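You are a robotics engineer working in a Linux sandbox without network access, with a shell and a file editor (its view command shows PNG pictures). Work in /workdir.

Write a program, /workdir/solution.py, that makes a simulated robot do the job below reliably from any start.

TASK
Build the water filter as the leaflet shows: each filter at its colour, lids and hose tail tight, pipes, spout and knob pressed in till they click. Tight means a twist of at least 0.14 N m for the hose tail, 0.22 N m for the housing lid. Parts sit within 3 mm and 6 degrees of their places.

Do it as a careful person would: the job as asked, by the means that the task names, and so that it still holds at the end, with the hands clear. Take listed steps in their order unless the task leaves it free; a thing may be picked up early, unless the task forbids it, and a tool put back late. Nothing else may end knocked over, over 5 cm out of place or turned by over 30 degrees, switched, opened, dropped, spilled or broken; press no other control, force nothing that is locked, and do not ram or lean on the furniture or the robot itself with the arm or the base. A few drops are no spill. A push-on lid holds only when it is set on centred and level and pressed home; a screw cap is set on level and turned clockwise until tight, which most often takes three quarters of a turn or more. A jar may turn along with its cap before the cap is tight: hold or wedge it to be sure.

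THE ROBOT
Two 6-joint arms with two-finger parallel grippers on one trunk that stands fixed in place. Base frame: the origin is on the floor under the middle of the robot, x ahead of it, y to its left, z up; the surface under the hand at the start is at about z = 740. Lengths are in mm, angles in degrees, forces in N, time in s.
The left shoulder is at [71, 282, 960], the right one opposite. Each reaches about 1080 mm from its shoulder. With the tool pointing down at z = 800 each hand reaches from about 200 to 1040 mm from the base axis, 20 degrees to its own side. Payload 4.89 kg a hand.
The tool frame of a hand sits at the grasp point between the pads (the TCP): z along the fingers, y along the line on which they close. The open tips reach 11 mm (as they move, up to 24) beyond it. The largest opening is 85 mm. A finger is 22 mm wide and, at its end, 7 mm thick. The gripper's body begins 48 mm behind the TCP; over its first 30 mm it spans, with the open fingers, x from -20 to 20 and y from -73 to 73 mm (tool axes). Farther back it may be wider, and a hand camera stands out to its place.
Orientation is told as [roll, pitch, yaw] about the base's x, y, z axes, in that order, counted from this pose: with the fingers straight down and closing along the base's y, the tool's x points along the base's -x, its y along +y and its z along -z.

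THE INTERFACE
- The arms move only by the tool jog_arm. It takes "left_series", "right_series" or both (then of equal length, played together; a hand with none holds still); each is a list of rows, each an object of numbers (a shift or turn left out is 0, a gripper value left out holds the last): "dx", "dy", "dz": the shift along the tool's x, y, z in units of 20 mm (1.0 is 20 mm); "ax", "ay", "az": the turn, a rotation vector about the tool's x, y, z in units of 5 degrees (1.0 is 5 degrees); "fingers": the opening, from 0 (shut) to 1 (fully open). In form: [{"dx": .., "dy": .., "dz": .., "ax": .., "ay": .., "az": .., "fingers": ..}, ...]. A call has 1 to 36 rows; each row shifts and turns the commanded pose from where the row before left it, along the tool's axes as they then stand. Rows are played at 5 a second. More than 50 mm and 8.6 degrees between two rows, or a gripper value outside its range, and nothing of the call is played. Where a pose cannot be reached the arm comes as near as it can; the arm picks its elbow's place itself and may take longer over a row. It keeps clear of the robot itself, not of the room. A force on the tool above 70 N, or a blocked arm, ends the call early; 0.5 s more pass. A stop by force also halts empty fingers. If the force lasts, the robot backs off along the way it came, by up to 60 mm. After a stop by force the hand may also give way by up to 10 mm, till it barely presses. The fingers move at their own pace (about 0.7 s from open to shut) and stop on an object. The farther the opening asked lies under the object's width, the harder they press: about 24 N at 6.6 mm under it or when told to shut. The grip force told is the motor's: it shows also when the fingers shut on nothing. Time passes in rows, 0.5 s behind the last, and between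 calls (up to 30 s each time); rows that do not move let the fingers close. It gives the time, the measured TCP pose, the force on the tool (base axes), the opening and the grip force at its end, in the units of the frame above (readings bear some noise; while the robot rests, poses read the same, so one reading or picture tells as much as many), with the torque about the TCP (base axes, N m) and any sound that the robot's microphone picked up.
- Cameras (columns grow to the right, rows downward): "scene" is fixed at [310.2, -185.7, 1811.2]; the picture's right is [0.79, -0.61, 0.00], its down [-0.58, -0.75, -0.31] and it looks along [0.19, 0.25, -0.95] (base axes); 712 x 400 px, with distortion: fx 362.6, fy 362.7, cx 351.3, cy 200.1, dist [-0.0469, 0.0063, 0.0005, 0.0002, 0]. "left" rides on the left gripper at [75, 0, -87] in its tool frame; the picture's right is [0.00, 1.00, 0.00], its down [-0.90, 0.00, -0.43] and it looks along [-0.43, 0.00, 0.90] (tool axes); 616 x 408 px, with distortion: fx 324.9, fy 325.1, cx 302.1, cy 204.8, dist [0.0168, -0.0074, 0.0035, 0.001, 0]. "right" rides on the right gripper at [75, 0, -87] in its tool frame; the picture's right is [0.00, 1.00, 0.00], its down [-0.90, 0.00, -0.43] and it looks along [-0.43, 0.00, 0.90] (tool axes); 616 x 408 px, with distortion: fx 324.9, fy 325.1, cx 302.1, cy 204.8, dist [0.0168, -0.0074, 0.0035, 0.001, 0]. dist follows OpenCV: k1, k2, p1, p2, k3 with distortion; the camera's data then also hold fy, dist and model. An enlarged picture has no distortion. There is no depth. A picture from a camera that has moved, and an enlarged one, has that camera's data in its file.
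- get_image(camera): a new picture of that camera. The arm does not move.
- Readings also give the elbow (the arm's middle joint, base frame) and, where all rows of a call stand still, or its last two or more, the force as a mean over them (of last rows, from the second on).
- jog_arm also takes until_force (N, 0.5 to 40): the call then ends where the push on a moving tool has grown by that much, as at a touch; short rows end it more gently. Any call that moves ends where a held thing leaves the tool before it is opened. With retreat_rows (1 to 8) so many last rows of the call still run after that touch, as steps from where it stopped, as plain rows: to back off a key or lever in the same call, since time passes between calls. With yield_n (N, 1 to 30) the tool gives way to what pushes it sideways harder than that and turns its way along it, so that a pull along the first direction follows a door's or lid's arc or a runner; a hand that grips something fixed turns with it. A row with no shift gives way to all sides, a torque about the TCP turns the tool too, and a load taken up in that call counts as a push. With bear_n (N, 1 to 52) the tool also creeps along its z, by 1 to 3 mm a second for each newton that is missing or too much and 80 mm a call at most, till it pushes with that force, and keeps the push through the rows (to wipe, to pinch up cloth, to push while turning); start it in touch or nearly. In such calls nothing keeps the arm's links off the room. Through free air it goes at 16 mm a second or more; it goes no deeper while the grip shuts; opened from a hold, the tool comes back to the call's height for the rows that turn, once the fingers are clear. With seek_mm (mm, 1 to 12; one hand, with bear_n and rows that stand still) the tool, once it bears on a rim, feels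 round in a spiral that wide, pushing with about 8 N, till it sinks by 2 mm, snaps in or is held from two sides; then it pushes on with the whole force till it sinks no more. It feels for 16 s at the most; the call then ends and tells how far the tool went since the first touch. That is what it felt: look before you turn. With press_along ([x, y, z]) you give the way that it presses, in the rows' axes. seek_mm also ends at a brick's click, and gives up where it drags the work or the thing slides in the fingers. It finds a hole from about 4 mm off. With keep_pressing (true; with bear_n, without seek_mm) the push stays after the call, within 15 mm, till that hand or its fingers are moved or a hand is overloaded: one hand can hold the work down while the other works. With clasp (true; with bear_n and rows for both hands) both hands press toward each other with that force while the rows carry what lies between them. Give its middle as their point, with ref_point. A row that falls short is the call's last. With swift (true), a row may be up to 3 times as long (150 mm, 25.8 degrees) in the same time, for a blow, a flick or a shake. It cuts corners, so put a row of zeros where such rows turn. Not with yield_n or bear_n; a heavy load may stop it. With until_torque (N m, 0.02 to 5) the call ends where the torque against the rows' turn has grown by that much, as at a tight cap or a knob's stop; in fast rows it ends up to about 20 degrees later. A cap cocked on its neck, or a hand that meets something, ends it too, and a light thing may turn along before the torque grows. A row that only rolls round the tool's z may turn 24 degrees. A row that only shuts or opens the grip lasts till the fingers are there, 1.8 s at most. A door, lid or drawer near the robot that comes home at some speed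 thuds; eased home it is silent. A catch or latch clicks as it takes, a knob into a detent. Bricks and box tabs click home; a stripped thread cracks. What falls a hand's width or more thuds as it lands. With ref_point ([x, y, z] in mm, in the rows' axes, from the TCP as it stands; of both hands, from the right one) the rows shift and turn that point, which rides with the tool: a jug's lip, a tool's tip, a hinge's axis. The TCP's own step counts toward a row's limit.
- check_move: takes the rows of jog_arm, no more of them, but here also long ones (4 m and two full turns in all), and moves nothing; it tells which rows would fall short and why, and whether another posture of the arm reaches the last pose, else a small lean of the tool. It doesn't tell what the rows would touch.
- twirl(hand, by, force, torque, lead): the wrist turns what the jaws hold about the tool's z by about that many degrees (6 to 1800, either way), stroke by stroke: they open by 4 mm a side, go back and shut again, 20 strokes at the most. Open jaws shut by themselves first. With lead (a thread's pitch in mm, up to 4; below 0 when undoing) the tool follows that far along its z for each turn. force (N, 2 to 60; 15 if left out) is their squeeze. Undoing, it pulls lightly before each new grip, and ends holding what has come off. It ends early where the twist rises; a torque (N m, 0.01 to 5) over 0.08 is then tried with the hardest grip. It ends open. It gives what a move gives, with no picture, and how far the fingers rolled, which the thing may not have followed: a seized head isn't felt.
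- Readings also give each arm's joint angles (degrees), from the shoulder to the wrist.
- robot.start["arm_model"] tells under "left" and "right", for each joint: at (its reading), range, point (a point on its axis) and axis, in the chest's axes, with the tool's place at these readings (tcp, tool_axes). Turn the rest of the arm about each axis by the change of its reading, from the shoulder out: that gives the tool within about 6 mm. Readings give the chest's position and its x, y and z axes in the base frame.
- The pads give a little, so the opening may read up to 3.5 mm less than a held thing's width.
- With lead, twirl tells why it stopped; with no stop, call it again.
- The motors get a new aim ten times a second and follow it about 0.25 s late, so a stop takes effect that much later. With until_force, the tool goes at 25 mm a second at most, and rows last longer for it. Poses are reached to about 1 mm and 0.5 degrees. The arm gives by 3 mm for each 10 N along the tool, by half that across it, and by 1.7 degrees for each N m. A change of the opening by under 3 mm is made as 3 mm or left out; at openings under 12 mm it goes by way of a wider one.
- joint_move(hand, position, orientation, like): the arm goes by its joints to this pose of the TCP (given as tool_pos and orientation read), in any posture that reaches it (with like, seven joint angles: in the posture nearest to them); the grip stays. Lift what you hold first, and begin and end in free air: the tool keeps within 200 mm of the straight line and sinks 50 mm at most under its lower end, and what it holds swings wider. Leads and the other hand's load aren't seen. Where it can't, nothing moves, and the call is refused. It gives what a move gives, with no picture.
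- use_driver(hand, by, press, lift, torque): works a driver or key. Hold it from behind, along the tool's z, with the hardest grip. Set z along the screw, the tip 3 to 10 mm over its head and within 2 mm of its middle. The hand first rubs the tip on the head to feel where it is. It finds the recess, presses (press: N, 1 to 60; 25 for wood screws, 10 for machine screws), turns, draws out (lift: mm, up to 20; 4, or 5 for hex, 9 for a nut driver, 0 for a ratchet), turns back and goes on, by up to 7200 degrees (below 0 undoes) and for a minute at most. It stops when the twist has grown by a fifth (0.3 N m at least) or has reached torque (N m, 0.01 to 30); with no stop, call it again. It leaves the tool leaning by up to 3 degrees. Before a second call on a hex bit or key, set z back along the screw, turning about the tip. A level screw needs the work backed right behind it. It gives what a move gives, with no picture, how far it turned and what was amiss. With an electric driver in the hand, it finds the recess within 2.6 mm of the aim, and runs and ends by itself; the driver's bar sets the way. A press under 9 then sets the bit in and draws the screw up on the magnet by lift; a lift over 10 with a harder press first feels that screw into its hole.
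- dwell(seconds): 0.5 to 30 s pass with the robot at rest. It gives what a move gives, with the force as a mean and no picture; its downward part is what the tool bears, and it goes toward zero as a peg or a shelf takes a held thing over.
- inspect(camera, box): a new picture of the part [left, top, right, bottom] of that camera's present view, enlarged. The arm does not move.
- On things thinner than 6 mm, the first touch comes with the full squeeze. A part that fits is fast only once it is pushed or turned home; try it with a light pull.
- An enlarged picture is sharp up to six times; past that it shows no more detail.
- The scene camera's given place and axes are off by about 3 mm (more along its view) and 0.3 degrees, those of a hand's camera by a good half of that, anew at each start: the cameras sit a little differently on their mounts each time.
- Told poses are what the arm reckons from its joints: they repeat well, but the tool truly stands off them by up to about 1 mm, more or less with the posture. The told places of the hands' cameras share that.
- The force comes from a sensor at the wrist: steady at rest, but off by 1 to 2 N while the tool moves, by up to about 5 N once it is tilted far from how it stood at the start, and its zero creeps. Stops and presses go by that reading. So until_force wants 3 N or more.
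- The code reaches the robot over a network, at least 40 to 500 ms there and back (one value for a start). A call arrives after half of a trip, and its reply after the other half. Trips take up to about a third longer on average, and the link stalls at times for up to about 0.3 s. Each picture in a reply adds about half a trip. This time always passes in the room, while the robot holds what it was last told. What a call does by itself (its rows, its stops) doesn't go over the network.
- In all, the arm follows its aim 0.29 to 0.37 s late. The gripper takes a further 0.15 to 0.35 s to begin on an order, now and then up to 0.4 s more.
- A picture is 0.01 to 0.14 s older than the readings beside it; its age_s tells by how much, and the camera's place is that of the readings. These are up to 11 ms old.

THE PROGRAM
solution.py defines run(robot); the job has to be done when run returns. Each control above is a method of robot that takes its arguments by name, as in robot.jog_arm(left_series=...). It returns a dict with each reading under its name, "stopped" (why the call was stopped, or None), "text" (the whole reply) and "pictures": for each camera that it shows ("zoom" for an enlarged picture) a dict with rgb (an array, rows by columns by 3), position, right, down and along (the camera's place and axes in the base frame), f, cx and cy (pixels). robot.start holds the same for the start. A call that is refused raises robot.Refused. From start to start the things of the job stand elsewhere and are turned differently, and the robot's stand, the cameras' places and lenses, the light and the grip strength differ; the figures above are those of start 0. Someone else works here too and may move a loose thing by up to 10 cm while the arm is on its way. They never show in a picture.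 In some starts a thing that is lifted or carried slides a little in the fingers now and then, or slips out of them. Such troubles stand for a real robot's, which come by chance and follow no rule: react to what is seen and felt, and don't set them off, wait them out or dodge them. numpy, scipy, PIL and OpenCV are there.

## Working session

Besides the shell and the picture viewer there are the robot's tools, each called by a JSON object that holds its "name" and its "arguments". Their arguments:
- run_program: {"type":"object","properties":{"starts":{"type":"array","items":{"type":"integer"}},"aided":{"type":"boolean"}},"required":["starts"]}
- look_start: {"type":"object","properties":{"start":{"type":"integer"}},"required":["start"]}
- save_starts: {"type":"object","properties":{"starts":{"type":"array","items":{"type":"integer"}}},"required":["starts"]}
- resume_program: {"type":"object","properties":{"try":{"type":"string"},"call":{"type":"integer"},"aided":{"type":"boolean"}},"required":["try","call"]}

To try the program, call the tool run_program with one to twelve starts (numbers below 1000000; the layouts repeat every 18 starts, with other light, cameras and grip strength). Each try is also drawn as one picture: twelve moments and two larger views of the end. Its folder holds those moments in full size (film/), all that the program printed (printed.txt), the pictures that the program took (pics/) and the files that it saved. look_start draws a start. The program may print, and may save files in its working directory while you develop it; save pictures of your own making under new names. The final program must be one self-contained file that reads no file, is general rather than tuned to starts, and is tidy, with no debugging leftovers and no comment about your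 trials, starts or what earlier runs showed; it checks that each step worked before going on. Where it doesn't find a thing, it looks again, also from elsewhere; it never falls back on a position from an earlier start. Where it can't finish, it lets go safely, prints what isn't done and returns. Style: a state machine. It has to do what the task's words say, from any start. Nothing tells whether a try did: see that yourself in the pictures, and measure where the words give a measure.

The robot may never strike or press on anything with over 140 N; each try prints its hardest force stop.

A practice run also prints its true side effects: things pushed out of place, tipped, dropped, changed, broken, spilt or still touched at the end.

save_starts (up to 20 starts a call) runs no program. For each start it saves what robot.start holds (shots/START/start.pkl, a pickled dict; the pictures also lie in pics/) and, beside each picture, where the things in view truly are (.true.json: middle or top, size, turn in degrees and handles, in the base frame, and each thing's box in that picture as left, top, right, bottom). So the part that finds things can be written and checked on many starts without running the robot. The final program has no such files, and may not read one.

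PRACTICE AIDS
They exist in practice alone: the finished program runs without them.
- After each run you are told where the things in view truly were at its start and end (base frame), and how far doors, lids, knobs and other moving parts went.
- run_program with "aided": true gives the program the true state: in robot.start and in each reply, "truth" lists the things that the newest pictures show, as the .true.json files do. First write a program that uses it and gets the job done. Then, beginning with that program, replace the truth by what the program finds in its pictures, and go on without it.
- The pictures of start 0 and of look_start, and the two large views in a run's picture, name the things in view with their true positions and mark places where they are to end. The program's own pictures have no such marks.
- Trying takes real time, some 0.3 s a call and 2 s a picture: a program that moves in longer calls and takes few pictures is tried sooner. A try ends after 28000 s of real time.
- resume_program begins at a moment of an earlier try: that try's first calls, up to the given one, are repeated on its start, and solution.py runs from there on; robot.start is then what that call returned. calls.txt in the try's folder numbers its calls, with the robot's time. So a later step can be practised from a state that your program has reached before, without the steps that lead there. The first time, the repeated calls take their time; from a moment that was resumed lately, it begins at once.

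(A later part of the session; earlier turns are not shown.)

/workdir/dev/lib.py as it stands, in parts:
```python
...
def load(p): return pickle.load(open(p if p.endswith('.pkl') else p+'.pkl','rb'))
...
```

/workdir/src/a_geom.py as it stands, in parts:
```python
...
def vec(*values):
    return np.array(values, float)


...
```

```bash
cd /workdir; cat src/d_fit.py src/e_base.py
```

```text
# ---------------------------------------------------------------- fitting outlines

def circle(radius, z=0.0, count=48, centre=(0, 0)):
    a = np.linspace(0, 2 * np.pi, count, endpoint=False)
    return np.c_[centre[0] + radius * np.cos(a), centre[1] + radius * np.sin(a), np.full(count, float(z))]


def drum(*rings, centre=(0, 0)):
    """A convex body of revolution from (radius, height) pairs."""
    return np.vstack([circle(radius, z, centre=centre) for radius, z in rings])


def slab(x, y, z, corner):
    """A box with rounded upright edges."""
    return np.vstack([circle(corner, h, 16, (a, b)) for h in z
                      for a in (x[0] + corner, x[1] - corner) for b in (y[0] + corner, y[1] - corner)])


def trace(corners, step, closed=True):
    """Evenly spaced points along a polygon, and its directions there."""
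    if closed:
        corners = np.vstack([corners, corners[:1]])
    sides = np.diff(corners, axis=0)
    lengths = np.linalg.norm(sides, axis=1) + 1e-9
    ends = np.cumsum(lengths)
    at = np.arange(step / 2, ends[-1], step)
    index = np.searchsorted(ends, at)
    directions = sides[index] / lengths[index, None]
    return corners[index + 1] - directions * (ends[index] - at)[:, None], directions


class Solid:
    """The outline of a union of convex bodies."""

    def __init__(self, cue, *bodies, step=1.5):
        self.cue, self.bodies, self.step = cue, bodies, step

    def edges(self, eye):
        ahead = unit(self.bodies[0].mean(0) - eye)
        axes = rot(swing(EZ, ahead))
        flat = lambda p: ((p - eye) @ axes)[:, :2] / ((p - eye) @ ahead)[:, None] * 300
        rims = [b[cv2.convexHull(flat(b).astype(np.float32), returnPoints=False)[:, 0]] for b in self.bodies]
        found = []
        for rim in rims:
            points, along = trace(rim, self.step)
            q, keep = flat(points), np.ones(len(points), bool)
            for other in rims:
                if other is not rim:
                    a = flat(other)
                    side = np.roll(a, -1, 0) - a
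                    depth = side[:, 0] * (q[:, None, 1] - a[:, 1]) - side[:, 1] * (q[:, None, 0] - a[:, 0])
                    keep &= (depth / (np.linalg.norm(side, axis=1) + 1e-9)).min(1) < -0.3
            found.append(np.stack([points, along, points - rim.mean(0)])[:, keep])
        return np.concatenate(found, 1)


class Tube:
    """Both outlines of a bent rod."""

    def __init__(self, cue, line, radius, closed=False):
        self.cue, self.radius = cue, radius
        self.points, self.along = trace(line, 1.5, closed)
        ball = radius * 1.2 * np.r_[np.eye(3), -np.eye(3)]
        self.bodies = [np.r_[a + ball, b + ball] for a, b in zip(line, np.roll(line, -1, 0) if closed else line[1:])]

    def edges(self, eye):
        sight = self.points - eye
        out = np.cross(self.along, sight / np.linalg.norm(sight, axis=1, keepdims=True))
        size = np.linalg.norm(out, axis=1, keepdims=True)
        out *= self.radius / np.maximum(size, 1e-6)
        return np.concatenate([np.stack([self.points + s * out, self.along, s * out])[:, size[:, 0] > 0.2]
                               for s in (-1, 1)], 1)


class Mark:
    """The border of a flat patch, seen only from the side that it faces."""

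    def __init__(self, cue, corners, faces=1, step=1.0):
        self.cue, self.faces, self.bodies = cue, faces, []
        points, along = trace(corners, step)
        self.data = np.stack([points, along, points - corners.mean(0)])

    def edges(self, eye):
        return self.data[:, (eye[2] - self.data[0, :, 2]) * self.faces > 0]


class End(Mark):
    """The lower rim of an upright rod, as far as it is turned to the eye."""

    def edges(self, eye):
        return self.data[:, ((eye - self.data[0]) * self.data[2]).sum(1) > 0]


def find_edges(view, pose, features, reach, masked=True):
    """Looks across a model's outline for the nearest strong edges, up to `reach` mm away.

    Gives the outline's points in the model's frame, the edges' pixels, their normals and their contrast."""
    eye = pose.inv()(view.camera.p)
    scale = view.scale(pose.p)
    span = max(reach * scale, 1.5)
    pitch = max(0.5, span / 20)
    steps = np.arange(-round(span / pitch) - 3, round(span / pitch) + 4) * pitch
    blur = max(0.8, span / 8, view.f[0] / 1200) / pitch
    found = [(np.zeros((0, 3)), np.zeros((0, 2)), np.zeros((0, 2)), np.zeros(0))]
    for feature in features:
        points, along, out = feature.edges(eye)
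        if not len(points):
            continue
        pixels = view.project(pose(points))
        tangent = view.project(pose(points + 0.2 * along)) - pixels
        tangent /= np.linalg.norm(tangent, axis=1, keepdims=True) + 1e-9
        normal = tangent[:, ::-1] * (1, -1)
        normal *= np.sign(((view.project(pose(points + 0.05 * out)) - pixels) * normal).sum(1))[:, None]
        seen = view.shows(pixels) if masked else view.inside(pixels)
        if not seen.any():
            continue
        points, pixels, tangent, normal = points[seen], pixels[seen], tangent[seen], normal[seen]
        lines = pixels[:, None] + normal[:, None] * steps[:, None]
        width = max(1.0, 0.35 * scale)
        profile = sum(sample(view.rgb, lines + k * width * tangent[:, None]) for k in (-1, 0, 1)) / 3 + 8
        fall = ndimage.gaussian_filter1d(profile, blur, axis=1, order=1, mode='nearest') * blur * -2.5
        level = ndimage.gaussian_filter1d(profile, blur, axis=1, mode='nearest')
        cue = np.broadcast_to(CUES[feature.cue], fall.shape) if feature.cue else \
            0.6 * fall / (np.linalg.norm(fall, axis=2, keepdims=True) + 1e-6)
        slope = (fall * cue / level).sum(2)
        peak = np.zeros_like(slope)
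        peak[:, 1:-1] = (slope[:, 1:-1] >= slope[:, :-2]) & (slope[:, 1:-1] > slope[:, 2:])
        merit = peak * np.sqrt(np.maximum(slope, 0)) * np.exp(-0.5 * (steps / span) ** 2)
        row, best = np.arange(len(merit)), merit.argmax(1)
        # Only in linear light is the steepest point of a blurred edge the edge itself.
        light = ndimage.gaussian_filter1d(profile ** 2.2, blur, axis=1, order=1, mode='nearest')
        plain = -(light * (cue / level ** 2.2)[row, best][:, None]).sum(2)
        near = np.abs(steps - steps[best, None]) <= 1.5 * blur * pitch
        top = np.where(near, plain, -9)[:, 1:-1].argmax(1) + 1
        a, b, c = (plain[row, top + k] for k in (-1, 0, 1))
        shift = steps[top] + pitch * np.clip((a - c) / (2 * (a - 2 * b + c) - 1e-9), -1, 1)
        found.append((points, pixels + normal * shift[:, None], normal, (slope * (merit > 0))[row, best]))
    return [np.concatenate(column) for column in zip(*found)]


def solve(errors, x, sigma, weights, tolerance):
    """Robust least squares for x, whose entries are expected within sigma of zero."""
    free = np.flatnonzero(sigma)
    x = x.copy()
    r = errors(x)
    slopes = np.column_stack([(errors(x + 0.01 * np.eye(len(x))[k]) - r) / 0.01 for k in free])
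    prior = 1 / sigma[free] ** 2
    step = np.zeros(len(free))
    for width in tolerance * vec(3, 2, 1.4, 1, 1, 1):
        w = weights / (1 + ((r + slopes @ step) / width) ** 2) ** 2 / min(tolerance, 0.5) ** 2 / 4
        step = -np.linalg.solve((slopes.T * w) @ slopes + np.diag(prior), (slopes.T * w) @ r + prior * x[free])
    x[free] += step
    return x


def trust(contrast):
    return np.clip(contrast / 0.12, 0, 1) ** 2


def fit(views, features, start, sigma, reaches, frame=None, masked=True):
    """Moves a model onto its outline in the views.

    sigma tells how far it may shift (mm) and turn (degrees) in `frame`. Gives the pose and the
    share of the outline that was found."""
    frame = frame or Pose(start.p)
    within = frame.inv() * start
    place = lambda x: frame * Pose(x[:3], rot(x[3:])) * within
    x, sigma = np.zeros(6), np.array(sigma, float)
    for reach in reaches:
        matches = [find_edges(view, place(x), features, reach, masked) for view in views]
        contrast = np.concatenate([m[3] for m in matches])
        if len(contrast) < 12:
            return start, 0.0

        def errors(x):
            pose = place(x)
            return np.concatenate([((v.project(pose(p)) - pixels) * normal).sum(1) / v.scale(start.p)
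                                   for v, (p, pixels, normal, _) in zip(views, matches)])

        grain = 1 / max(v.scale(start.p) for v in views)
        x = solve(errors, x, sigma, trust(contrast), max(reach / 3, grain / 2))
    return place(x), float(np.mean((np.abs(errors(x)) < 0.4 + 0.6 * grain) * np.clip(contrast / 0.06, 0, 1)))


class Pads:
    """The outline of the open pads, as the hand's own camera sees it."""

    cue = 'dark'

    def edges(self, eye):
        lines = [((-10.5, 42.6, 7), (-10.5, 42.6, -24), -EY), ((-8, 42.6, 11.3), (8, 42.6, 11.3), -EY),
                 ((11, 44, 8.45), (11, 48.5, 8.45), EZ)]
        return np.concatenate([np.stack([np.linspace(a, b, 14), np.tile(unit(vec(*b) - a), (14, 1)),
                                         np.tile(out, (14, 1))]) * (1, side, 1)
                               for a, b, out in lines for side in (-1, 1)], 1)


def find_mount(pictures):
    """The camera's true place on the gripper, from where it sees the open pads."""
    views = [View(picture, Pose()) for picture in pictures]
    pads, share = fit(views, [Pads()], Pose(), (2, 2, 2, 0.2, 0.2, 0.2), (6, 4, 3, 2, 1, 0.7), masked=False)
    return pads.inv() * MOUNT, share



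# ---------------------------------------------------------------- the base and its surroundings
# The base's frame lies on its top face, in the middle pocket, with x away from the labels.

BOARD, TABLE, POCKET = -24.0, -34.0, -14.0
STATIONS = (85.0, 0.0, -85.0)
STUD, SHAFT, CUP_WELL, SPOUT_HOLE = (42.0, 142.0), (-32.0, 142.0), (-24.0, -150.0), (47.0, -150.0)
PIPE_HOLE = 47.0
RACK_HOLES = [(54.5, -241.0 - 46 * k) for k in range(4)]
BOARD_AREA = (-222, 113), (-410, 388)


def rectangle(x, y, z=0.0):
    return box_points(x, y, (z,))[[0, 1, 3, 2]]


def label(y, inset=0.0):
    return rectangle((-46 + inset, -33 - inset), (y - 26 + inset, y + 26 - inset))


BASE_OUTLINE = [Solid('white', np.vstack([slab((-64.8 + k, 64.8 - k), (-187.5 + k, 167.5 - k), z, 10 - k) for k, z in
                                          ((2.3, (0, BOARD)), (0.7, (-0.7,)), (0, (-2.3, BOARD + 2.3)))]), step=3),
                Mark('dark', circle(7.3, centre=SPOUT_HOLE))]
BASE_OUTLINE += [Mark('shade', label(y), step=1.5) for y in STATIONS]
BASE_OUTLINE += [Mark('dark', circle(5.85, centre=(PIPE_HOLE, y))) for y in STATIONS]


def spot_base(view, height):
    """Searches a view for the white slab with its three labels. Gives its pose and how well it fits."""
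    pitch, half = 4.0, 52
    cells = np.mgrid[-half:half + 1, -half:half + 1].transpose(1, 2, 0) * pitch
    ground = np.dstack([*(np.mgrid[-100:180, -180:180] * pitch), np.zeros((280, 360))]) + (*view.camera.p[:2], height)
    pixels = view.project(ground)
    seen, blue = view.shows(pixels), sample(view.log[..., 2], pixels)
    image = np.where(seen, blue, np.median(blue[seen])).astype(np.float32)
    guesses = []
    for yaw in range(-180, 180, 4):
        x, y = (cells @ rot(EZ, yaw)[:2, :2]).transpose(2, 0, 1)
        face = (abs(x) < 65) & (abs(y + 10) < 177)
        marks = (abs(x + 39.5) < 7) & (abs(wrap(y, 85)) < 26) & (abs(y) < 120)
        border = (abs(x) < 85) & (abs(y + 10) < 197) & ~face
        template = (face & ~marks) / (face & ~marks).sum() - 0.5 * marks / marks.sum() - 0.5 * border / border.sum()
        _, score, _, (column, row) = cv2.minMaxLoc(cv2.filter2D(image, -1, template.astype(np.float32)))
        guesses.append((score, yaw, ground[row, column]))
    guesses.sort(key=lambda guess: -guess[0])
    fits = [fit([view], BASE_OUTLINE, upright(p, yaw), (10, 10, 8, 0, 0, 4), (14, 8, 5, 3, 2, 1.5))
            for _, yaw, p in guesses[:3]]
    return max(fits, key=lambda found: found[1])


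def base_white(view, base):
    """The colour that the camera gives to the base's white top."""
    spots = base([(x, y, 0) for x in (-25, 32, 57) for y in range(-115, 125, 8)])
    return np.log(np.median(sample(view.rgb, view.project(spots)), 0) + 8)
```

```bash
cd /workdir; cat src/f_kinds.py src/g_spot.py
```

```text
# ---------------------------------------------------------------- the parts
# A part's frame lies at the bottom of its axis as it is to stand in the filter, with z up.

class Kind:
    """What is known beforehand about a sort of part."""

    symmetry = 15                               # it looks the same after a turn by this angle
    entry = 14.0                                # how far above its seat it first meets the rest
    slack = 2.5                                 # how far above its seat it may be let go
    spins = range(0, 360, 15)                   # turns of the tool about it
    leans = (0, 10, -10, 20, -20, 30, -30)      # leans of the tool with which it can be seated
    lying = None                                # height and tilt of its frame when it lies on its side
    waist = None                                # height and width of a better hold from the side
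    flips = False                               # it can rest upside down
    torque = None                               # twist with which it is screwed on
    clicks = False                              # it is pressed in

    def __init__(self, name, colour, outline, rods, hold, width, bite, **traits):
        """rods: the cylinders (end, end, radius) that bound it. The jaws take it at the point `hold`,
        where it is `width` wide, and their tips reach `bite` beyond."""
        self.name, self.colour, self.outline, self.silhouette = name, colour, outline, outline[0]
        self.rods, self.hold, self.width, self.bite = rods, vec(*hold), width, bite
        self.__dict__.update(traits)
        self.bodies = [body for feature in outline for body in feature.bodies]
        self.skin = np.vstack([Pose(point, rot(swing(EZ, unit(b - a))))(circle(radius, 0, 8 if radius > 6 else 3))
                               for a, b, radius in rods
                               for point in np.linspace(a, b, int(np.linalg.norm(b - a) / 20) + 2)])
        corners = np.vstack(self.bodies)
        self.middle = (corners.min(0) + corners.max(0)) / 2
        self.height, self.radius = corners[:, 2].max(), np.ptp(corners[:, 0]) / 2
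        self.size = math.hypot(self.height, 2 * self.radius)

    def grasp(self, spin, lean):
        """The tool's pose in the part's frame, and the part's width between the jaws."""
        hold, width, bite = self.hold, self.width, self.bite
        if self.waist and abs(lean) > 50:
            hold, width, bite = EZ * self.waist[0], self.waist[1], 9
        elif abs(lean) > 40:
            bite = min(bite, hold[2] / 3.5, 12)
        return Pose(R=rot(EZ, spin)) * tool_pose(hold, 0, lean).backed(tip_reach(width) - bite), width

    def rests(self):
        """The ways in which it can lie on a level face, with its middle over the origin."""
        poses = [upright((0, 0, 0), yaw) for yaw in range(0, 90 if self.symmetry == 90 else 1, 15)]
        if self.lying:
            poses += [upright(EZ * self.lying[0], yaw) * Pose(R=rot(EY, self.lying[1])) for yaw in range(0, 360, 15)]
        if self.flips:
            poses.append(Pose(EZ * self.height, rot(EY, 180)))
        return [pose.moved(pose(self.middle) * (-1, -1, 0)) for pose in poses]


def stack(*cylinders):
    return [(EZ * bottom, EZ * top, radius) for radius, bottom, top in cylinders]


def bent_tube(name, colour, cue, span, top, drop, bend, radius, leans):
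    a = np.linspace(0, np.pi / 2, 7)
    line = np.vstack([[(0, 0, 0)], np.c_[bend * (np.cos(a) - 1), 0 * a, top + bend * (np.sin(a) - 1)],
                      np.c_[bend * (1 - np.sin(a)) - span, 0 * a, top + bend * (np.cos(a) - 1)],
                      [(-span, 0, top - drop)]])
    outline = [Tube(cue, line, radius)] + [End(cue, circle(radius, z, centre=(x, 0)), step=0.4) for x, _, z in line[[0, -1]]]
    knots = line[[0, 1, 4, 7, 8, 11, 14, 15]]
    return Kind(name, colour, outline, [(a, b, radius) for a, b in zip(knots, knots[1:])],
                (-0.5 * bend, 0, top - 0.4 * bend), 2 * radius, 9, spins=(0,), symmetry=360, leans=leans,
                clicks=True, entry=16.0)


def cartridge(name, colour, cue):
    outline = [Solid(cue, drum((20, 0), (20, 82), (20.3, 82), (20.3, 94.5), (19, 96))), Mark('dark', circle(5, 96))]
    return Kind(name, colour, outline, stack((20.3, 0, 96)), (0, 0, 88), 40.5, 8,
                lying=(20.3, 90), waist=(55, 40), entry=86.0, slack=14.0)


FOOT = slab((-19.7, 19.7), (-19.7, 19.7), (0, 14), 4)
HOUSING = Kind('housing', 'clear',
               [Solid('blue', FOOT, drum((24.2, 14), (24.2, 85.5)), drum((28, 85.5), (28, 89)),
                      drum((23.7, 89), (23.7, 104)), step=2.5), Solid('blue', FOOT, step=0.8)],
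               stack((26.3, 0, 14), (24.2, 14, 104), (28, 85.5, 89)), (0, 0, 87), 55.6, 16,
               lying=(23.5, 87), waist=(55, 48.2), symmetry=90)
FILTERS = [cartridge('sediment filter', 'yellow', 'yellow'), cartridge('carbon filter', 'black', 'dark'),
           cartridge('mineral filter', 'green', 'green')]
LID = Kind('lid', 'blue',
           [Solid('blue', drum((28.8, 0), (28.8, 22), (26.3, 24.5)), drum((8.2, 24), (8.2, 35.5))),
            Mark(None, circle(8.2, 35.5), step=0.7), Mark('dark', circle(24.5), faces=-1)],
           stack((28.8, 0, 24.5), (8.2, 24, 36)), (0, 0, 14), 57.4, 7,
           lying=(28.8, 90), flips=True, leans=(0,), entry=21.0, torque=0.3)
KNOB = Kind('knob', 'red',
            [Solid('red', drum((14.9, 0), (14.9, 16.5), (11.8, 19.5)), step=0.8), Mark('dark', circle(4.5), faces=-1)],
            stack((14.9, 0, 19.5)), (0, 0, 10), 29.5, 6,
            lying=(14.9, 90), flips=True, leans=(0, 10, -10), entry=12.0, clicks=True)
TAIL = Kind('hose tail', 'yellow',
            [Solid('yellow', drum((12.8, 0), (12.8, 13.3)), drum((4.85, 13), (4.85, 30), (3.8, 35)), step=0.8)],
            stack((12.8, 0, 13.3), (4.85, 13, 35)), (0, 0, 9), 25.6, 6,
            lying=(12.8, 90), leans=(0,), entry=10.0, torque=0.2)
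CUP = Kind('drip cup', 'grey', [Mark('blue', circle(26, 25.5)), Solid(None, drum((26, 0), (26, 25.5)), step=4)],
           stack((26, 0, 26)), (0, 0, 21), 51.7, 5, lying=(26, 90), leans=(0, 10, -10), slack=4.0)
SEAL = Kind('seal', 'orange', [Tube('red', circle(26.5, 1.75, 32), 1.75, True)], stack((28.3, 0, 3.5)),
            (0, -25.3, 1.75), 5.2, 1.75, spins=(0, 180), leans=(0,), entry=26.0)
PIPE = bent_tube('link pipe', 'white', 'white', 47, 159, 39, 16, 4, (-20, -30))
SPOUT = bent_tube('spout', 'white', None, 71, 186, 45, 22, 5.3, (-35,))


# ---------------------------------------------------------------- finding loose parts

SEARCH_AREA = (-255, 300), (-600, 620)
BASE_BODY = box_points((-65, 65), (-187.5, 167.5), (BOARD, 0))
RACK_BODY = box_points((38, 71), (-400, -220), (BOARD, 22))
RAIL_SITES = [(-165, -188), (-165, -272), (-150, 165)]
RAIL_TOP = BOARD + 8.75


def ramp(x, zero, one):
    return np.clip((x - zero) / (one - zero), 0, 1)


def beyond(points, area):
    """By how much points lie outside a rectangle, along x and y."""
    low, high = np.transpose(area)
    return points[..., :2] - np.clip(points[..., :2], low, high)


def within(points, area):
    return ~beyond(points, area).any(-1)


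def floor_height(points, kind=None):
    """Height of what lies under points of the base's frame."""
    z = np.where(within(points, BOARD_AREA), BOARD, TABLE)
    z = np.where(within(points, ((-65, 65), (-187, 167))), 0.0, z)
    for x, y in RAIL_SITES if kind is SEAL else ():
        z = np.where(within(points, ((x - 16, x + 16), (y - 12, y + 12))), RAIL_TOP, z)
    return z


def evidence(view, base, colour):
    """For each pixel, from 0 to 1, how well it agrees with a part's colour."""
    red, green, blue = cv2.split(cv2.GaussianBlur(view.log, (0, 0), 0.7))
    a, b = red - green, green - blue
    neutral = np.abs(a) + np.abs(b)
    if colour in ('clear', 'grey', 'white'):
        wood = view.fill([base(rectangle(*BOARD_AREA, BOARD))]) > view.fill([base(BASE_BODY)])
        if colour == 'clear':
            return np.where(wood, ramp(a + b, 0.48, 0.3), ramp(a + b, -0.03, -0.11)).astype(np.float32)
        if colour == 'white':
            return (ramp(neutral, 0.35, 0.2) * np.where(wood, 1, ramp(green, -0.15, 0))).astype(np.float32)
        return (ramp(neutral, 0.25, 0.1) * ramp(green, -1.3, -1) * ramp(a + b, -0.12, -0.05)
                * np.where(wood, 1, ramp(green, -0.3, -0.5))).astype(np.float32)
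    return {'yellow': lambda: ramp(b, 0.47, 0.65) * ramp(a, 0.55, 0.45),
            'green': lambda: ramp(a, -0.2, -0.4) * ramp(b, 0.1, 0.25),
            'red': lambda: ramp(a, 0.5, 0.68) * ramp(b - a / 2, 0.15, 0.05),
            'orange': lambda: ramp(a, 0.35, 0.46) * ramp(b, 0.2, 0.3) * ramp(b, 0.8, 0.65),
            'blue': lambda: ramp(a + b, -0.25, -0.45) * ramp(b, -0.12, -0.25),
            'black': lambda: ramp(green, -0.8, -1.0) * ramp(neutral, 0.4, 0.25)}[colour]()


def agreement(views, maps, kind, pose, shifts):
    """How well the colour fills a part's outline and ends at it, for the pose moved by each shift."""
    total, count = np.zeros((2, 2, len(shifts)))
    centre = pose.moved(shifts.mean(0))
    for view, colour in zip(views, maps):
        if not view.inside(view.project(centre(kind.middle)), -20):
            continue
        eye = centre.inv()(view.camera.p)
        points, along, out = kind.silhouette.edges(eye)
        if not len(points):
            continue
        points, along, out = (a[::len(points) // 40 + 1] for a in (points, along, out))
        normal = np.cross(along, points - eye)
        normal *= np.sign((normal * out).sum(1, keepdims=True)) / np.linalg.norm(normal, axis=1, keepdims=True)
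        thin = isinstance(kind.silhouette, Tube)
        inner = points - out if thin else np.r_[points - 3 * normal, (points + kind.middle)[::2] / 2]
        for k, probes in enumerate((inner, points + 4 * normal)):
            pixels = view.project(pose(probes) + shifts[:, None])
            weight = view.shows(pixels) * view.scale(centre.p) / len(probes)
            total[k] += (sample(colour, pixels) * weight).sum(1)
            count[k] += weight.sum(1)
    return (total[0] / (count[0] + 0.08)) - 0.8 * (total[1] + 0.03) / (count[1] + 0.06)


def settle(views, base, kind, pose, reaches):
    """Fits a resting part; it may be tipped only where it lies across an edge."""
    middle = pose(kind.middle)
    feet = base.inv()(np.r_[middle + circle(kind.radius, 0, 8), pose([(0, 0, 0), (0, 0, kind.height)])])
    level = np.ptp(floor_height(feet)) == 0
    start = [pose]
    if not level and pose.tilt < 45 and kind.height < 2 * kind.radius:
        over = base.R[:, :2] @ beyond(base.inv()(middle), np.add(BOARD_AREA, (kind.radius / 2, -kind.radius / 2)))
        if over.any() and pose.tilt < 5:
            tipped = Pose(middle * (1, 1, 0) + EZ * (base.p[2] + BOARD - 2), rot(np.cross(EZ, unit(over)), 17) @ pose.R)
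            start.append(tipped.moved((middle - tipped(kind.middle)) * (1, 1, 0)))
    fits = []
    for guess in start:
        give = 0.1 if level or guess.tilt < 1 else 4
        sigma = 6, 6, 0.6 + give / 2, give, give, 12 * (guess.tilt > 45 or kind.symmetry > 15)
        fits.append(fit(views, kind.outline, guess, sigma, reaches, Pose(middle)))
    return max(fits, key=lambda found: found[1])


def spot(views, base, kind, wanted, near=None):
    """Searches the views for up to `wanted` parts of a kind, if given only `near` a (point, distance)."""
    maps = [evidence(view, base, kind.colour) for view in views]
    to_base, guesses = base.inv(), []
    for way in range(3):
        rests = [Pose(R=base.R) * rest for rest in kind.rests() if round(rest.tilt / 90) == way]
        if not rests:
            continue
        cells = np.zeros((220, 320), np.uint8)
        for view, colour in zip(views, maps):
            scale = view.f[0] / (view.camera.p[2] - base.p[2])
            thick = not isinstance(kind.silhouette, Tube)
            body = cv2.blur(colour * (view.hidden == 0), (int(scale * (10 if thick else 56)) + 1,) * 2)
            pixels = np.argwhere(body[::2, ::2] > (0.6 if thick else 0.07))[:, ::-1] * 2
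            if len(pixels):
                points = to_base(view.on_plane(pixels, base.p[2] + BOARD + rests[0](kind.middle)[2]))
                keep = within(points, SEARCH_AREA)
                if near:
                    keep &= np.linalg.norm(points - to_base(near[0]), axis=1) < near[1] + 30
                cells[tuple(np.round((points[keep, :2] + (400, 640)) / 4).astype(int).T)] = 1
        labels, count = ndimage.label(cv2.dilate(cells, np.ones((2, 2), np.uint8)))
        for number in range(1, count + 1):
            seeds = np.argwhere(labels == number) * 4.0 - (400, 640)
            if kind.radius > 18 and kind is not SEAL:
                seeds = seeds[seeds.sum(1) % 8 == 0]
            if not 4 < len(seeds) < 3000:
                continue
            seeds = base(np.c_[seeds, floor_height(seeds, kind)])
            for rest in rests:
                scores = agreement(views, maps, kind, rest, seeds)
                best = np.argsort(-scores)
                for _ in range(wanted):
                    if len(best) and scores[best[0]] > 0.25:
                        guesses.append((scores[best[0]], rest.moved(seeds[best[0]])))
                        best = best[np.linalg.norm(seeds[best] - seeds[best[0]], axis=1) > 1.6 * kind.radius]
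    guesses.sort(key=lambda guess: -guess[0])
    found = []
    while guesses and len(found) < wanted:
        first = guesses[0][1](kind.middle)
        close = [np.linalg.norm(pose(kind.middle) - first) < 0.8 * kind.size for _, pose in guesses]
        rivals = {}
        for (score, pose), is_close in zip(guesses, close):
            if is_close and score > guesses[0][0] - 0.25:
                side = 45 < pose.tilt < 135 and pose.z @ guesses[0][1].z > 0
                rivals.setdefault((round(pose.tilt / 90), side), pose)
        rated = []
        for (way, _), pose in rivals.items():
            pose, share = settle(views, base, kind, pose, (5, 4, 3, 2, 1.5))
            fill = agreement(views, maps, kind, pose, np.zeros((1, 3)))[0]
            rated.append((fill + share / 2 - (0, 0.02, 0.1)[way], pose))
        score, pose = max(rated, key=lambda entry: entry[0])
        if score > 0.75:
            found.append((pose, score))
            views = [view.without([pose(body) for body in kind.bodies]) for view in views]
        else:
            pose = guesses[0][1]
        guesses = [(s, p) for s, p in guesses
                   if np.linalg.norm(p(kind.middle) - pose(kind.middle)) > 1.6 * kind.radius and
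                   np.linalg.norm(p(kind.middle) - first) > 1.0]
    return found
```

```bash
cd /workdir; cat dev/x_hand.py; echo ------; cat dev/e2.py; echo ------; cat dev/e3.py; echo ------; cat dev/lib.py; echo -----; cat dev/t1.py; echo ----; cat dev/ds.py; echo; cat dev/mont.py; ls runs pics shots | head -80
```

```text
import pickle
CAM = vec(75,0,-87); ALONG=vec(-0.4317,0,0.902)
class X:
    def __init__(s, robot):
        s.r = robot; s.last = robot.start
        s.k = {h: Kinematics(robot.start['arm_model'][h], np.array(robot.start['chest position'])) for h in ('left','right')}
    def pose(s, h):
        return Pose(s.last[h+'_tool_pos'], Rotation.from_euler('xyz', s.last[h+'_orientation'], degrees=True).as_matrix() @ DOWN)
    def path(s, h, a, b, step=45, astep=8):
        (l0,y0),(l1,y1) = lean_and_yaw(a.R), lean_and_yaw(b.R)
        t0,t1 = s.k[h].solve(a), s.k[h].solve(b)
        if t1 is None: print('UNREACHABLE', b.p); return [a]
        dy = wrap(y1-y0); dy += 360*round((t1[0]-t0[0]-dy)/360)
        n = max(1, math.ceil(max(np.linalg.norm(b.p-a.p)/step, math.hypot(abs(dy), np.linalg.norm(l1-l0))/astep)))
        return [Pose(a.p+(b.p-a.p)*t, rot(l0+(l1-l0)*t) @ rot(EZ, y0+dy*t) @ DOWN) for t in np.arange(1,n+1)/n]
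    def rows(s, a, poses):
        out=[]
        for b in poses:
            d = a.inv()*b
            out.append(dict(zip(('dx','dy','dz','ax','ay','az'), map(float, np.r_[d.p/20, rotvec(d.R)/5])))); a=b
        return out
    def jog(s,h,rows,**kw):
        s.last = s.r.jog_arm(**{h+'_series': rows}, **kw); return s.last
    def go(s, h, b, step=45, astep=8, show=False, **kw):
        a = s.pose(h); rows = s.rows(a, s.path(h,a,b,step,astep))
        for i in range(0,len(rows),36): s.jog(h, rows[i:i+36], **kw)
        if show or s.last['stopped']: s.show(h)
    def grip(s,h,w,show=True):
        s.jog(h,[{'fingers':float(np.clip(w/85,0,1))}])
        if show: s.show(h)
    def show(s, h, b=None):
        l = s.last; e=''
        if b is not None:
            a=s.pose(h); e=f'err {np.round(a.p-b.p,1)} {np.round(rotvec(a.R@b.R.T),1)}'
        print(h[0], l['time'], l[h+'_tool_pos'], l[h+'_orientation'], 'F', l[h+'_wrist_force'], 'M', l[h+'_moment'], 'op', l[h+'_opening'], l[h+'_finger_force'], (l['stopped'] or '').split(';')[0].replace('the force on the tool changed by as much as was asked','TOUCH'), {k:v for k,v in l.items() if k not in s.r.start and 'allow' not in k and 'mean' not in k and 'so far' not in k} or '', e)
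    def save(s, pic, name, h):
        pic['tool']=(s.pose(h).p, s.pose(h).R); pic['hand']=h
        cv2.imwrite(name+'.png', pic['rgb'][:, :, ::-1]); pickle.dump(pic, open(name+'.pkl', 'wb'))
    def full(s, h, name):
        s.save(s.r.get_image(camera=h)['pictures'][h], name, h)
    def zat(s, h, P, size, name):
        d = s.pose(h).inv()(P)-CAM; z=d@ALONG
        uv = vec(302.1+324.9*d[1]/z, 204.8+324.9*(d@vec(-.902,0,-.4317))/z); r=max(34,size/2*324.9/z)
        b = [max(0,uv[0]-1.5*r), max(0,uv[1]-r), min(616,uv[0]+1.5*r), min(408,uv[1]+r)]
        try:
            s.save(s.r.inspect(camera=h, box=[int(v) for v in b])['pictures']['zoom'], name, h)
        except s.r.Refused as e: print(name, e)
    def look(s, h, P, dist, yaw, pitch, **kw):
        R = tool_pose((0,0,0),yaw,pitch).R
        s.go(h, Pose(vec(*P) - R@ALONG*dist - R@CAM, R), **kw)
        s.jog(h,[{}])
def grasp(h,w,bite,spin=0,pitch=0):
    R=rot(EZ,spin)@rot(EY,pitch)@DOWN
    return Pose(vec(0,0,h)-R[:,2]*(tip_reach(w)-bite),R)
def pick(x,h,G,w,safe=960,open_by=16):
    x.go(h,x.pose(h).at_height(max(safe,x.pose(h).p[2])))
    x.go(h,G.backed(50).at_height(safe)); x.grip(h,w+open_by,False); x.go(h,G.backed(50)); x.go(h,G.backed(8)); x.go(h,G,step=5,until_force=8); x.grip(h,0)
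    x.go(h,G.raised(30)); x.go(h,G.at_height(safe))
def lower(x,h,P,above=25,force=6,safe=960,beyond=5):
    x.go(h,P.at_height(safe)); x.go(h,P.raised(above)); x.go(h,P.raised(above)); x.go(h,P.raised(-beyond),step=2,until_force=force)
def leave(x,h,w,safe=960):
    x.grip(h,w,False); x.go(h,x.pose(h).backed(40)); x.go(h,x.pose(h).at_height(safe))
------
def run(robot):
    x = X(robot); h='left'
    B=Pose((630.5,19.9,774))
    print('housing'); g=grasp(70,56,0,0)
    pick(x,h,upright((661.7,352.1,751),-139+180)*g,56,safe=1000)
    P=B*Pose((0,85,-14))*g; lower(x,h,P,above=22,safe=1000); leave(x,h,70)
    print('filter'); g=grasp(86,41,0,0)
    pick(x,h,upright((597.5,255.4,751),60)*g,41,safe=1020)
    P=B*Pose((0,85,4))*g; lower(x,h,P,above=40,safe=1020); leave(x,h,55)
    print('seal'); g=Pose((0,-25.3,0))*grasp(-1.75,4,0,0)
    G=Pose((481.3,184.8,760.8))*g
    x.go(h,G.at_height(950)); x.grip(h,14); x.go(h,G.raised(10)); x.zat(h,G.p-EZ*22+EY*25,70,'s0'); x.go(h,G.raised(-4),step=2,until_force=4); x.zat(h,G.p-EZ*22+EY*25,70,'s1')
    x.grip(h,0); x.zat(h,G.p-EZ*22+EY*25,70,'s2')
    x.go(h,G.raised(30),step=10); x.go(h,G.at_height(950),show=True); x.zat(h,x.pose(h).p-EZ*22+EY*25,70,'s3')
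    P=B*Pose((0,85,100+2.5))*g; x.go(h,P.raised(30)); x.go(h,P,step=5,until_force=4,show=True); x.zat(h,x.pose(h).p-EZ*28+EY*25,70,'s4')
    x.grip(h,13); x.zat(h,x.pose(h).p-EZ*35+EY*25,70,'s5'); x.go(h,P.raised(40))
    x.look(h,[630,105,830],260,60,-25); x.zat(h,[630,105,855],60,'s6')
    x.go(h,tool_pose([500,450,1080]))
    h='right'; B=Pose((630.5,19.5,772.7))
    print('lid'); g=grasp(8,58,0,60)
    pick(x,h,Pose((561,-230.5,749.5))*g,58,safe=980)
    P=B*Pose((0,85,78))*g; lower(x,h,P,above=28,safe=980)
    x.jog(h,[{}]*3,bear_n=8); x.show(h)
    x.jog(h,[{}]*3); x.show(h)
    x.jog(h,[{'az':2.0}]*12,bear_n=8,until_torque=.3); x.show(h)
    x.jog(h,[{}]*3); x.show(h)
    for k in range(4):
        x.last=robot.twirl(hand=h,by=360,force=25,torque=0.3,lead=3); x.show(h); print(x.last['text'])
        x.zat(h,[630,105,855],70,f'l{k}')
    leave(x,h,72,safe=980)
    x.look(h,[630,105,830],300,30,-25); x.zat(h,[630,105,855],70,'a2')
    print('pipe'); g=Pose((-23.5,0,0))*grasp(159-12,8,0)
    pick(x,h,Pose((685.4,-220.5,753),rot(EY,-1))*g,8,safe=1100); x.full(h,'p0')
    P=B*Pose((47,85,-16))*g; x.go(h,P.raised(40)); x.full(h,'p1');  x.zat(h,[660,105,830],100,'p2')
------
def run(robot):
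    x = X(robot); T=[]
    def shot(h,name):
        r=robot.get_image(camera=h); p=r['pictures'][h]; p['truth']=r.get('truth'); x.save(p,name,h); return r.get('truth')
    x.go('right',tool_pose((330,-400,1100)))
    x.go('left',tool_pose((505,0,1143))); t=shot('left','B0')
    t=t['things'] if isinstance(t,dict) else t
    t0=robot.start['truth']; t0=t0['things'] if isinstance(t0,dict) else t0
    s=sorted([k['centre'] for k in t+t0 if k['name']=='housing seal'],key=lambda p:-p[1])[0]
    B=vec(s[0]+150,s[1]-165,0)
    for k,p in enumerate([(-165,150),(-165,430),(20,400),(0,60)]):
        x.go('left',tool_pose(B+(*p,1090))); shot('left',f'L{k}')
    x.go('left',tool_pose((330,450,1100)))
    for k,p in enumerate([(-165,-130),(-165,-370),(-40,-300)]):
        x.go('right',tool_pose(B+(*p,1090))); shot('right',f'R{k}')
    pickle.dump(B,open('B.pkl','wb'))
------
import pickle,glob,sys,os,json
for f in sorted(glob.glob('/workdir/src/*.py')): exec(compile(open(f).read(),f,'exec'))
np.set_printoptions(suppress=True,linewidth=200)
def load(p): return pickle.load(open(p if p.endswith('.pkl') else p+'.pkl','rb'))
def save(img,name='v'): cv2.imwrite(f'/workdir/dev/{name}.png', np.clip(img,0,255).astype(np.uint8)[:,:,::-1] if img.ndim==3 else np.clip(img,0,255).astype(np.uint8))
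def tile(ims,cols):
    h=max(i.shape[0] for i in ims); w=max(i.shape[1] for i in ims)
    W=np.zeros((h*((len(ims)+cols-1)//cols),w*cols,3),np.float32)
    for k,i in enumerate(ims):
        if i.ndim==2: i=np.dstack([i]*3)
        W[(k//cols)*h:(k//cols)*h+i.shape[0],(k%cols)*w:(k%cols)*w+i.shape[1]]=i
    return W
def ortho(v,z,x0,x1,y0,y1,res):
    X,Y=np.meshgrid(np.arange(x1,x0,-res),np.arange(y1,y0,-res),indexing='ij')
    uv=v.project(np.dstack([X,Y,np.full_like(X,z)]))
    return sample(v.rgb,uv)*v.inside(uv)[...,None]
def dots(im,uv,col=(0,255,255),k=1):
    for u in (uv+.5)*k-.5:
        if 0<=u[0]<im.shape[1]-1 and 0<=u[1]<im.shape[0]-1: im[int(round(u[1])),int(round(u[0]))]=col
def overlay(v,pose,features,im=None,col=(0,255,255),k=1):
    if im is None: im=cv2.resize(v.rgb,None,fx=k,fy=k,interpolation=cv2.INTER_CUBIC)*1.3
    for f in features:
        p=f.edges(pose.inv()(v.camera.p))[0]
        if len(p): dots(im,v.project(pose(p)),col,k)
    return im
def topose(s,h): return Pose(s[h+'_tool_pos'], Rotation.from_euler('xyz', s[h+'_orientation'], degrees=True).as_matrix() @ DOWN)
-----
exec(open('/workdir/dev/ds.py').read().rsplit("if __name__",1)[0])
NAMES={'housing':'filter housing','lid':'housing lid','knob':'flow knob','seal':'housing seal'}
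for d in RUNS:
    if len(sys.argv)>1 and not any(d.endswith('start'+a) for a in sys.argv[1:]): continue
    V,B,T,r=getds(d); t0=time.time()
    fixed=[B(label(y,-2)) for y in STATIONS]+[B(drum((7,0),(7,13),centre=c)) for c in (STUD,SHAFT)]
    vs=[v.without(fixed) for v in V.values()]
    out=[]; F=[]
    for k,n in [(f,1) for f in FILTERS]+[(LID,3),(KNOB,1),(TAIL,1),(SEAL,3),(CUP,1),(HOUSING,3)]:
        f=spot(vs,B,k,n); F+=[(k,p) for p,s in f]
        for p,s in f:
            c=p(k.middle); tt=[t for t in T if t['name']==NAMES.get(k.name,k.name)]
            t=min(tt,key=lambda t:np.linalg.norm(c-t['centre'])); e=np.linalg.norm(c-t['centre'])
            ye=wrap(p.yaw-t['yaw'],90) if k is HOUSING and t['tilt']==0 else 0
            bad=e>4 or abs(p.tilt-t['tilt'])>5 or abs(ye)>5
            out.append(f"{k.name[:3]} {s:.2f}"+(f" [{(c-t['centre']).round()} t{p.tilt:.0f}/{t['tilt']} y{ye:.0f}]" if bad else ''))
            vs=[v.without([p(b) for b in k.bodies]) for v in vs]
        if len(f)<n: out.append('MISSING '+k.name)
    print(d[-8:],round(time.time()-t0,1),*out)
ims=[]
for n in ('L0','L1','L2','R1'):
    im=V[n].rgb*1.3
    for k,p in F: overlay(V[n],p,k.outline,im)
    ims.append(im[::-1,::-1])
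save(tile(ims,2))
----
exec(open('/workdir/dev/lib.py').read())
import time
RUNS=sorted(glob.glob('/workdir/runs/01[12]_*'))
def dataset(d):
    P={n:load(f'{d}/{n}') for n in 'B0 L0 L1 L2 L3 R0 R1 R2'.split()}
    M={h:find_mount([p for p in P.values() if p['hand']==h][:3])[0] for h in ('left','right')}
    mk=lambda n,w=np.zeros(3):View(P[n],Pose(*P[n]['tool']),M[P[n]['hand']],85,w)
    B,q=spot_base(mk('B0'),774)
    W={'left':base_white(mk('B0'),B),'right':base_white(mk('R0'),B)}
    T={}
    for p in P.values():
        for t in p['truth']: T[(t['name'],tuple(np.round(np.array(t['centre'])/1)))]=t
    U=[]
    for t in T.values():
        if not any(u['name']==t['name'] and np.linalg.norm(np.array(u['centre'])-t['centre'])<12 for u in U): U.append(t)
    return dict(P=P,M=M,B=(B.p,B.R),q=q,W=W,T=U)
def getds(d):
    f=d+'/ds.pk'
    if not os.path.exists(f):
        r=dataset(d); r['M']={h:(m.p,m.R) for h,m in r['M'].items()}; pickle.dump(r,open(f,'wb'))
    r=pickle.load(open(f,'rb'))
    V={n:View(p,Pose(*p['tool']),Pose(*r['M'][p['hand']]),85,r['W'][p['hand']]) for n,p in r['P'].items()}
    return V,Pose(*r['B']),r['T'],r
if __name__=='__main__':
    ims=[]
    for d in RUNS:
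        t=time.time(); V,B,T,r=getds(d)
        print(d[-8:],B.p.round(1),round(B.yaw,1),round(r['q'],2),load(d+'/B')[:2],[np.exp(base_white(V[n],B)).round().astype(int).tolist() for n in ('B0','L0','L3','R0')],len(T),round(time.time()-t,1))
        for n in ('L1','R1'):
            ims.append(cv2.resize((np.exp(V[n].log)*220)[::-1,::-1],None,fx=.62,fy=.62,interpolation=cv2.INTER_AREA))
    save(tile(ims[:20],5))

import sys
from PIL import Image
# usage: mont.py cols rot dir names...
cols=int(sys.argv[1]); rot=int(sys.argv[2]); d=sys.argv[3]
ims=[Image.open(f'{d}/{n}' if n.endswith('.png') or n.endswith('.jpg') else f'{d}/{n}.png') for n in sys.argv[4:]]
w=max(i.size[0] for i in ims);h=max(i.size[1] for i in ims)
W=Image.new('RGB',(w*cols,h*((len(ims)+cols-1)//cols)))
for k,i in enumerate(ims): W.paste(i.rotate(rot),((k%cols)*w,(k//cols)*h))
W.save('/workdir/dev/v.png')
pics:

runs:
002_start0
003_start0
004_start0
005_start0
006_start0
007_start0
008_start0
009_start0
010_start0
010_start18
010_start36
011_start19
012_start116
012_start135
012_start155
012_start175
012_start196
012_start20
012_start39
012_start58
012_start77
012_start96

shots:
0
1
10
11
12
13
14
15
16
17
2
3
4
5
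6
7
8
9
```

View /workdir/start0/pics/000_scene.png

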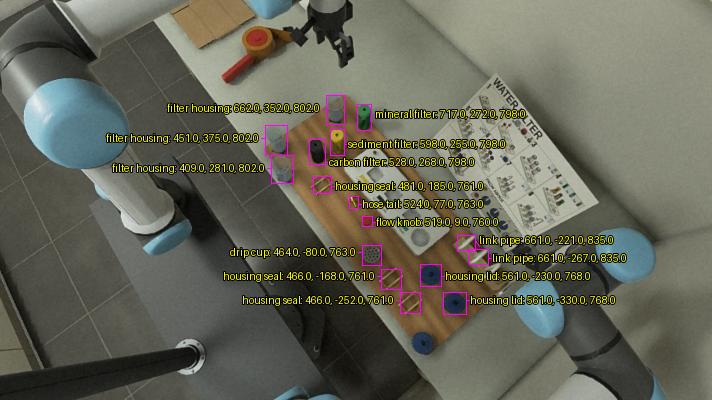

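```bash
cd /workdir; cat > dev/lay.py <<'E'
exec(open('/workdir/dev/lib.py').read())
BX={0:(631,20),1:(631,-80),2:(831,20),3:(581,-80),4:(681,20),5:(581,20),6:(731,20),7:(631,20),8:(681,-30),9:(731,20),10:(631,-80),11:(831,20),12:(731,20),13:(731,-80),14:(731,-80),15:(731,-80),16:(631,-30),17:(631,-30)}
def layout(n):
    T=[]
    for f in glob.glob(f'/workdir/shots/{n}/pics/*.true.json'):
        t=json.load(open(f)); t=t['things'] if isinstance(t,dict) else t
        for k in t:
            if 'centre' in k and not any(u['name']==k['name'] and np.linalg.norm(np.array(u['centre'])-k['centre'])<5 for u in T): T.append(k)
    return T
if __name__=='__main__':
    print(layout(0)[0])
    for n in range(18):
        T=layout(n); b=vec(*BX[n],774)
        print(n,BX[n],' '.join(f"{t['name'].split()[0][:3]}{t['name'].split()[-1][:1]}({t['centre'][0]-b[0]:.0f},{t['centre'][1]-b[1]:.0f}{',t%d'%t['tilt'] if t.get('tilt',0)>3 else ''})" for t in sorted(T,key=lambda t:t['name']) if 'seal' not in t['name'] and 'pipe' not in t['name'] and 'spout' not in t['name']))
E
python3 dev/lay.py; ls runs/012_start20 runs/012_start20/*/ | head -60; python3 dev/mont.py 2 180 runs/012_start20 L0 L1 R0 R1
```

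```text
{'name': 'drip cup', 'centre': [464.0, -80.0, 763.0], 'size': [52.0, 52.0, 26.0], 'yaw': 149.0, 'tilt': 0, 'foot_top_z': [750.0, 776.0], 'box': [362, 245, 381, 265]}
0 (631, 20) carf(-103,248) dric(-167,-100) filh(31,332) filh(-222,261) filh(-180,355) flok(-112,-11) host(-107,57,t90) houl(-70,-250) houl(-70,-350) minf(86,252) sedf(-33,235)
1 (631, -80) carf(-124,247) dric(-168,-106) filh(213,308,t87) filh(-100,374) filh(-202,336) flok(-149,17) host(-165,87,t90) houl(-83,-275) houl(-70,-350) minf(40,212) sedf(-65,238)
2 (831, 20) carf(-120,233) dric(-167,80) filh(89,353) filh(-95,367) filh(-184,324) flok(-162,-48) host(-94,151,t90) houl(-61,-252) houl(-70,-350) minf(29,208) sedf(-42,252)
3 (581, -80) carf(-99,231) dric(-123,-93) filh(90,327) filh(-10,481,t87) filh(-221,389) flok(-133,17) host(-135,85) houl(-70,-250) houl(-70,-350) minf(108,238) sedf(-28,223)
4 (681, 20) carf(-175,252) dric(-121,-107) filh(82,322) filh(-42,340) filh(-183,346) flok(-166,-14) host(-120,52,t90) houl(-70,-250) houl(-70,-350) minf(28,219) sedf(-107,249)
5 (581, 20) carf(-134,252) dric(-135,-105) filh(86,381) filh(-221,152) filh(-192,342) flok(-175,-31) host(-125,11,t90) houl(-82,-263) houl(-70,-350) minf(108,121) sedf(-42,252)
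6 (731, 20) carf(-173,237) dric(-129,-66) filh(47,389) filh(-42,340) filh(-166,342) flok(-135,-10) host(-118,82,t90) houl(-55,-258) houl(-70,-350) minf(107,155) sedf(3,219)
7 (631, 20) carf(-134,252) dric(-134,-89) filh(109,326) filh(9,350) filh(-83,346) flok(-102,-31) host(-158,58,t90) houl(-81,-256) houl(-70,-350) minf(46,222) sedf(-35,234)
8 (681, -30) carf(-134,252) dric(-144,-77) filh(40,376) filh(-51,387) filh(-161,386) flok(-154,-8) host(-94,118,t90) houl(-70,-250) houl(-74,-404) minf(110,199) sedf(-51,202)
9 (731, 20) carf(-156,256) dric(-171,-113) filh(79,489,t87) filh(-38,362) filh(-179,359) flok(-135,-10) host(-118,72,t90) houl(-70,-250) houl(-74,-421,t17) minf(86,264) sedf(-8,212)
10 (631, -80) carf(-134,252) dric(-168,-41) filh(110,307) filh(-79,483,t87) filh(-220,267) flok(-153,19) host(-93,148,t90) houl(-69,-265) houl(-70,-350) minf(16,226) sedf(-77,235)
11 (831, 20) carf(-134,252) dric(-172,-83) filh(203,373,t87) filh(-125,468,t87) filh(-213,88) flok(-101,-41) host(-125,63,t90) houl(-70,-250) houl(-70,-350) minf(20,252) sedf(-72,227)
12 (731, 20) carf(-170,246) dric(-120,-46) filh(101,361) filh(-42,340) filh(-162,359) flok(-108,18) host(-178,103,t90) houl(-70,-250) houl(-70,-350) minf(93,222) sedf(-42,252)
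13 (731, -80) carf(-125,269) dric(-147,-84) filh(104,304) filh(14,372) filh(-204,361) flok(-135,-10) host(-151,75,t90) houl(-62,-239) houl(-103,-422,t16) minf(90,220) sedf(24,279)
14 (731, -80) carf(-153,230) dric(-157,-111) filh(22,468,t87) filh(16,290) filh(-193,365) flok(-162,-22) host(-135,85) houl(-70,-250) houl(-70,-350) minf(95,274) sedf(-66,266)
15 (731, -80) carf(-134,252) dric(-124,-79) filh(75,358) filh(-23,340) filh(-164,321) flok(-156,24) host(-122,99,t90) houl(-68,-260) houl(-70,-350) minf(41,204) sedf(-71,234)
16 (631, -30) carf(-101,243) dric(-145,-88) filh(169,469,t87) filh(-222,472,t87) filh(-175,295) flok(-165,-6) host(-125,40,t90) houl(-52,-275) houl(-99,-416,t20) minf(50,252) sedf(-42,252)
17 (631, -30) carf(-169,253) dric(-138,-80) filh(95,373) filh(-36,377) filh(-181,360) flok(-92,63) host(-171,82,t90) houl(-70,-250) houl(-70,-350) minf(46,206) sedf(-22,208)
runs/012_start20:
B.pkl
B0.pkl
B0.png
L0.pkl
L0.png
L1.pkl
L1.png
L2.pkl
L2.png
L3.pkl
L3.png
R0.pkl
R0.png
R1.pkl
R1.png
R2.pkl
R2.png
calls.txt
ds.pk
film
film.png
pics
printed.txt
solution.py

runs/012_start20/film/:
00_0s.png
01_5s.png
02_5s.png
03_11s.png
04_11s.png
05_18s.png
06_18s.png
07_23s.png
08_23s.png
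09_30s.png
10_30s.png
11_34s.png

runs/012_start20/pics/:
000_left.json
000_left.png
000_right.json
000_right.png
000_scene.json
000_scene.png
004_left.json
004_left.png
006_left.json
006_left.png
009_left.json
009_left.png
011_left.json
011_left.png
014_left.json
014_left.png
018_right.json
018_right.png
021_right.json
```

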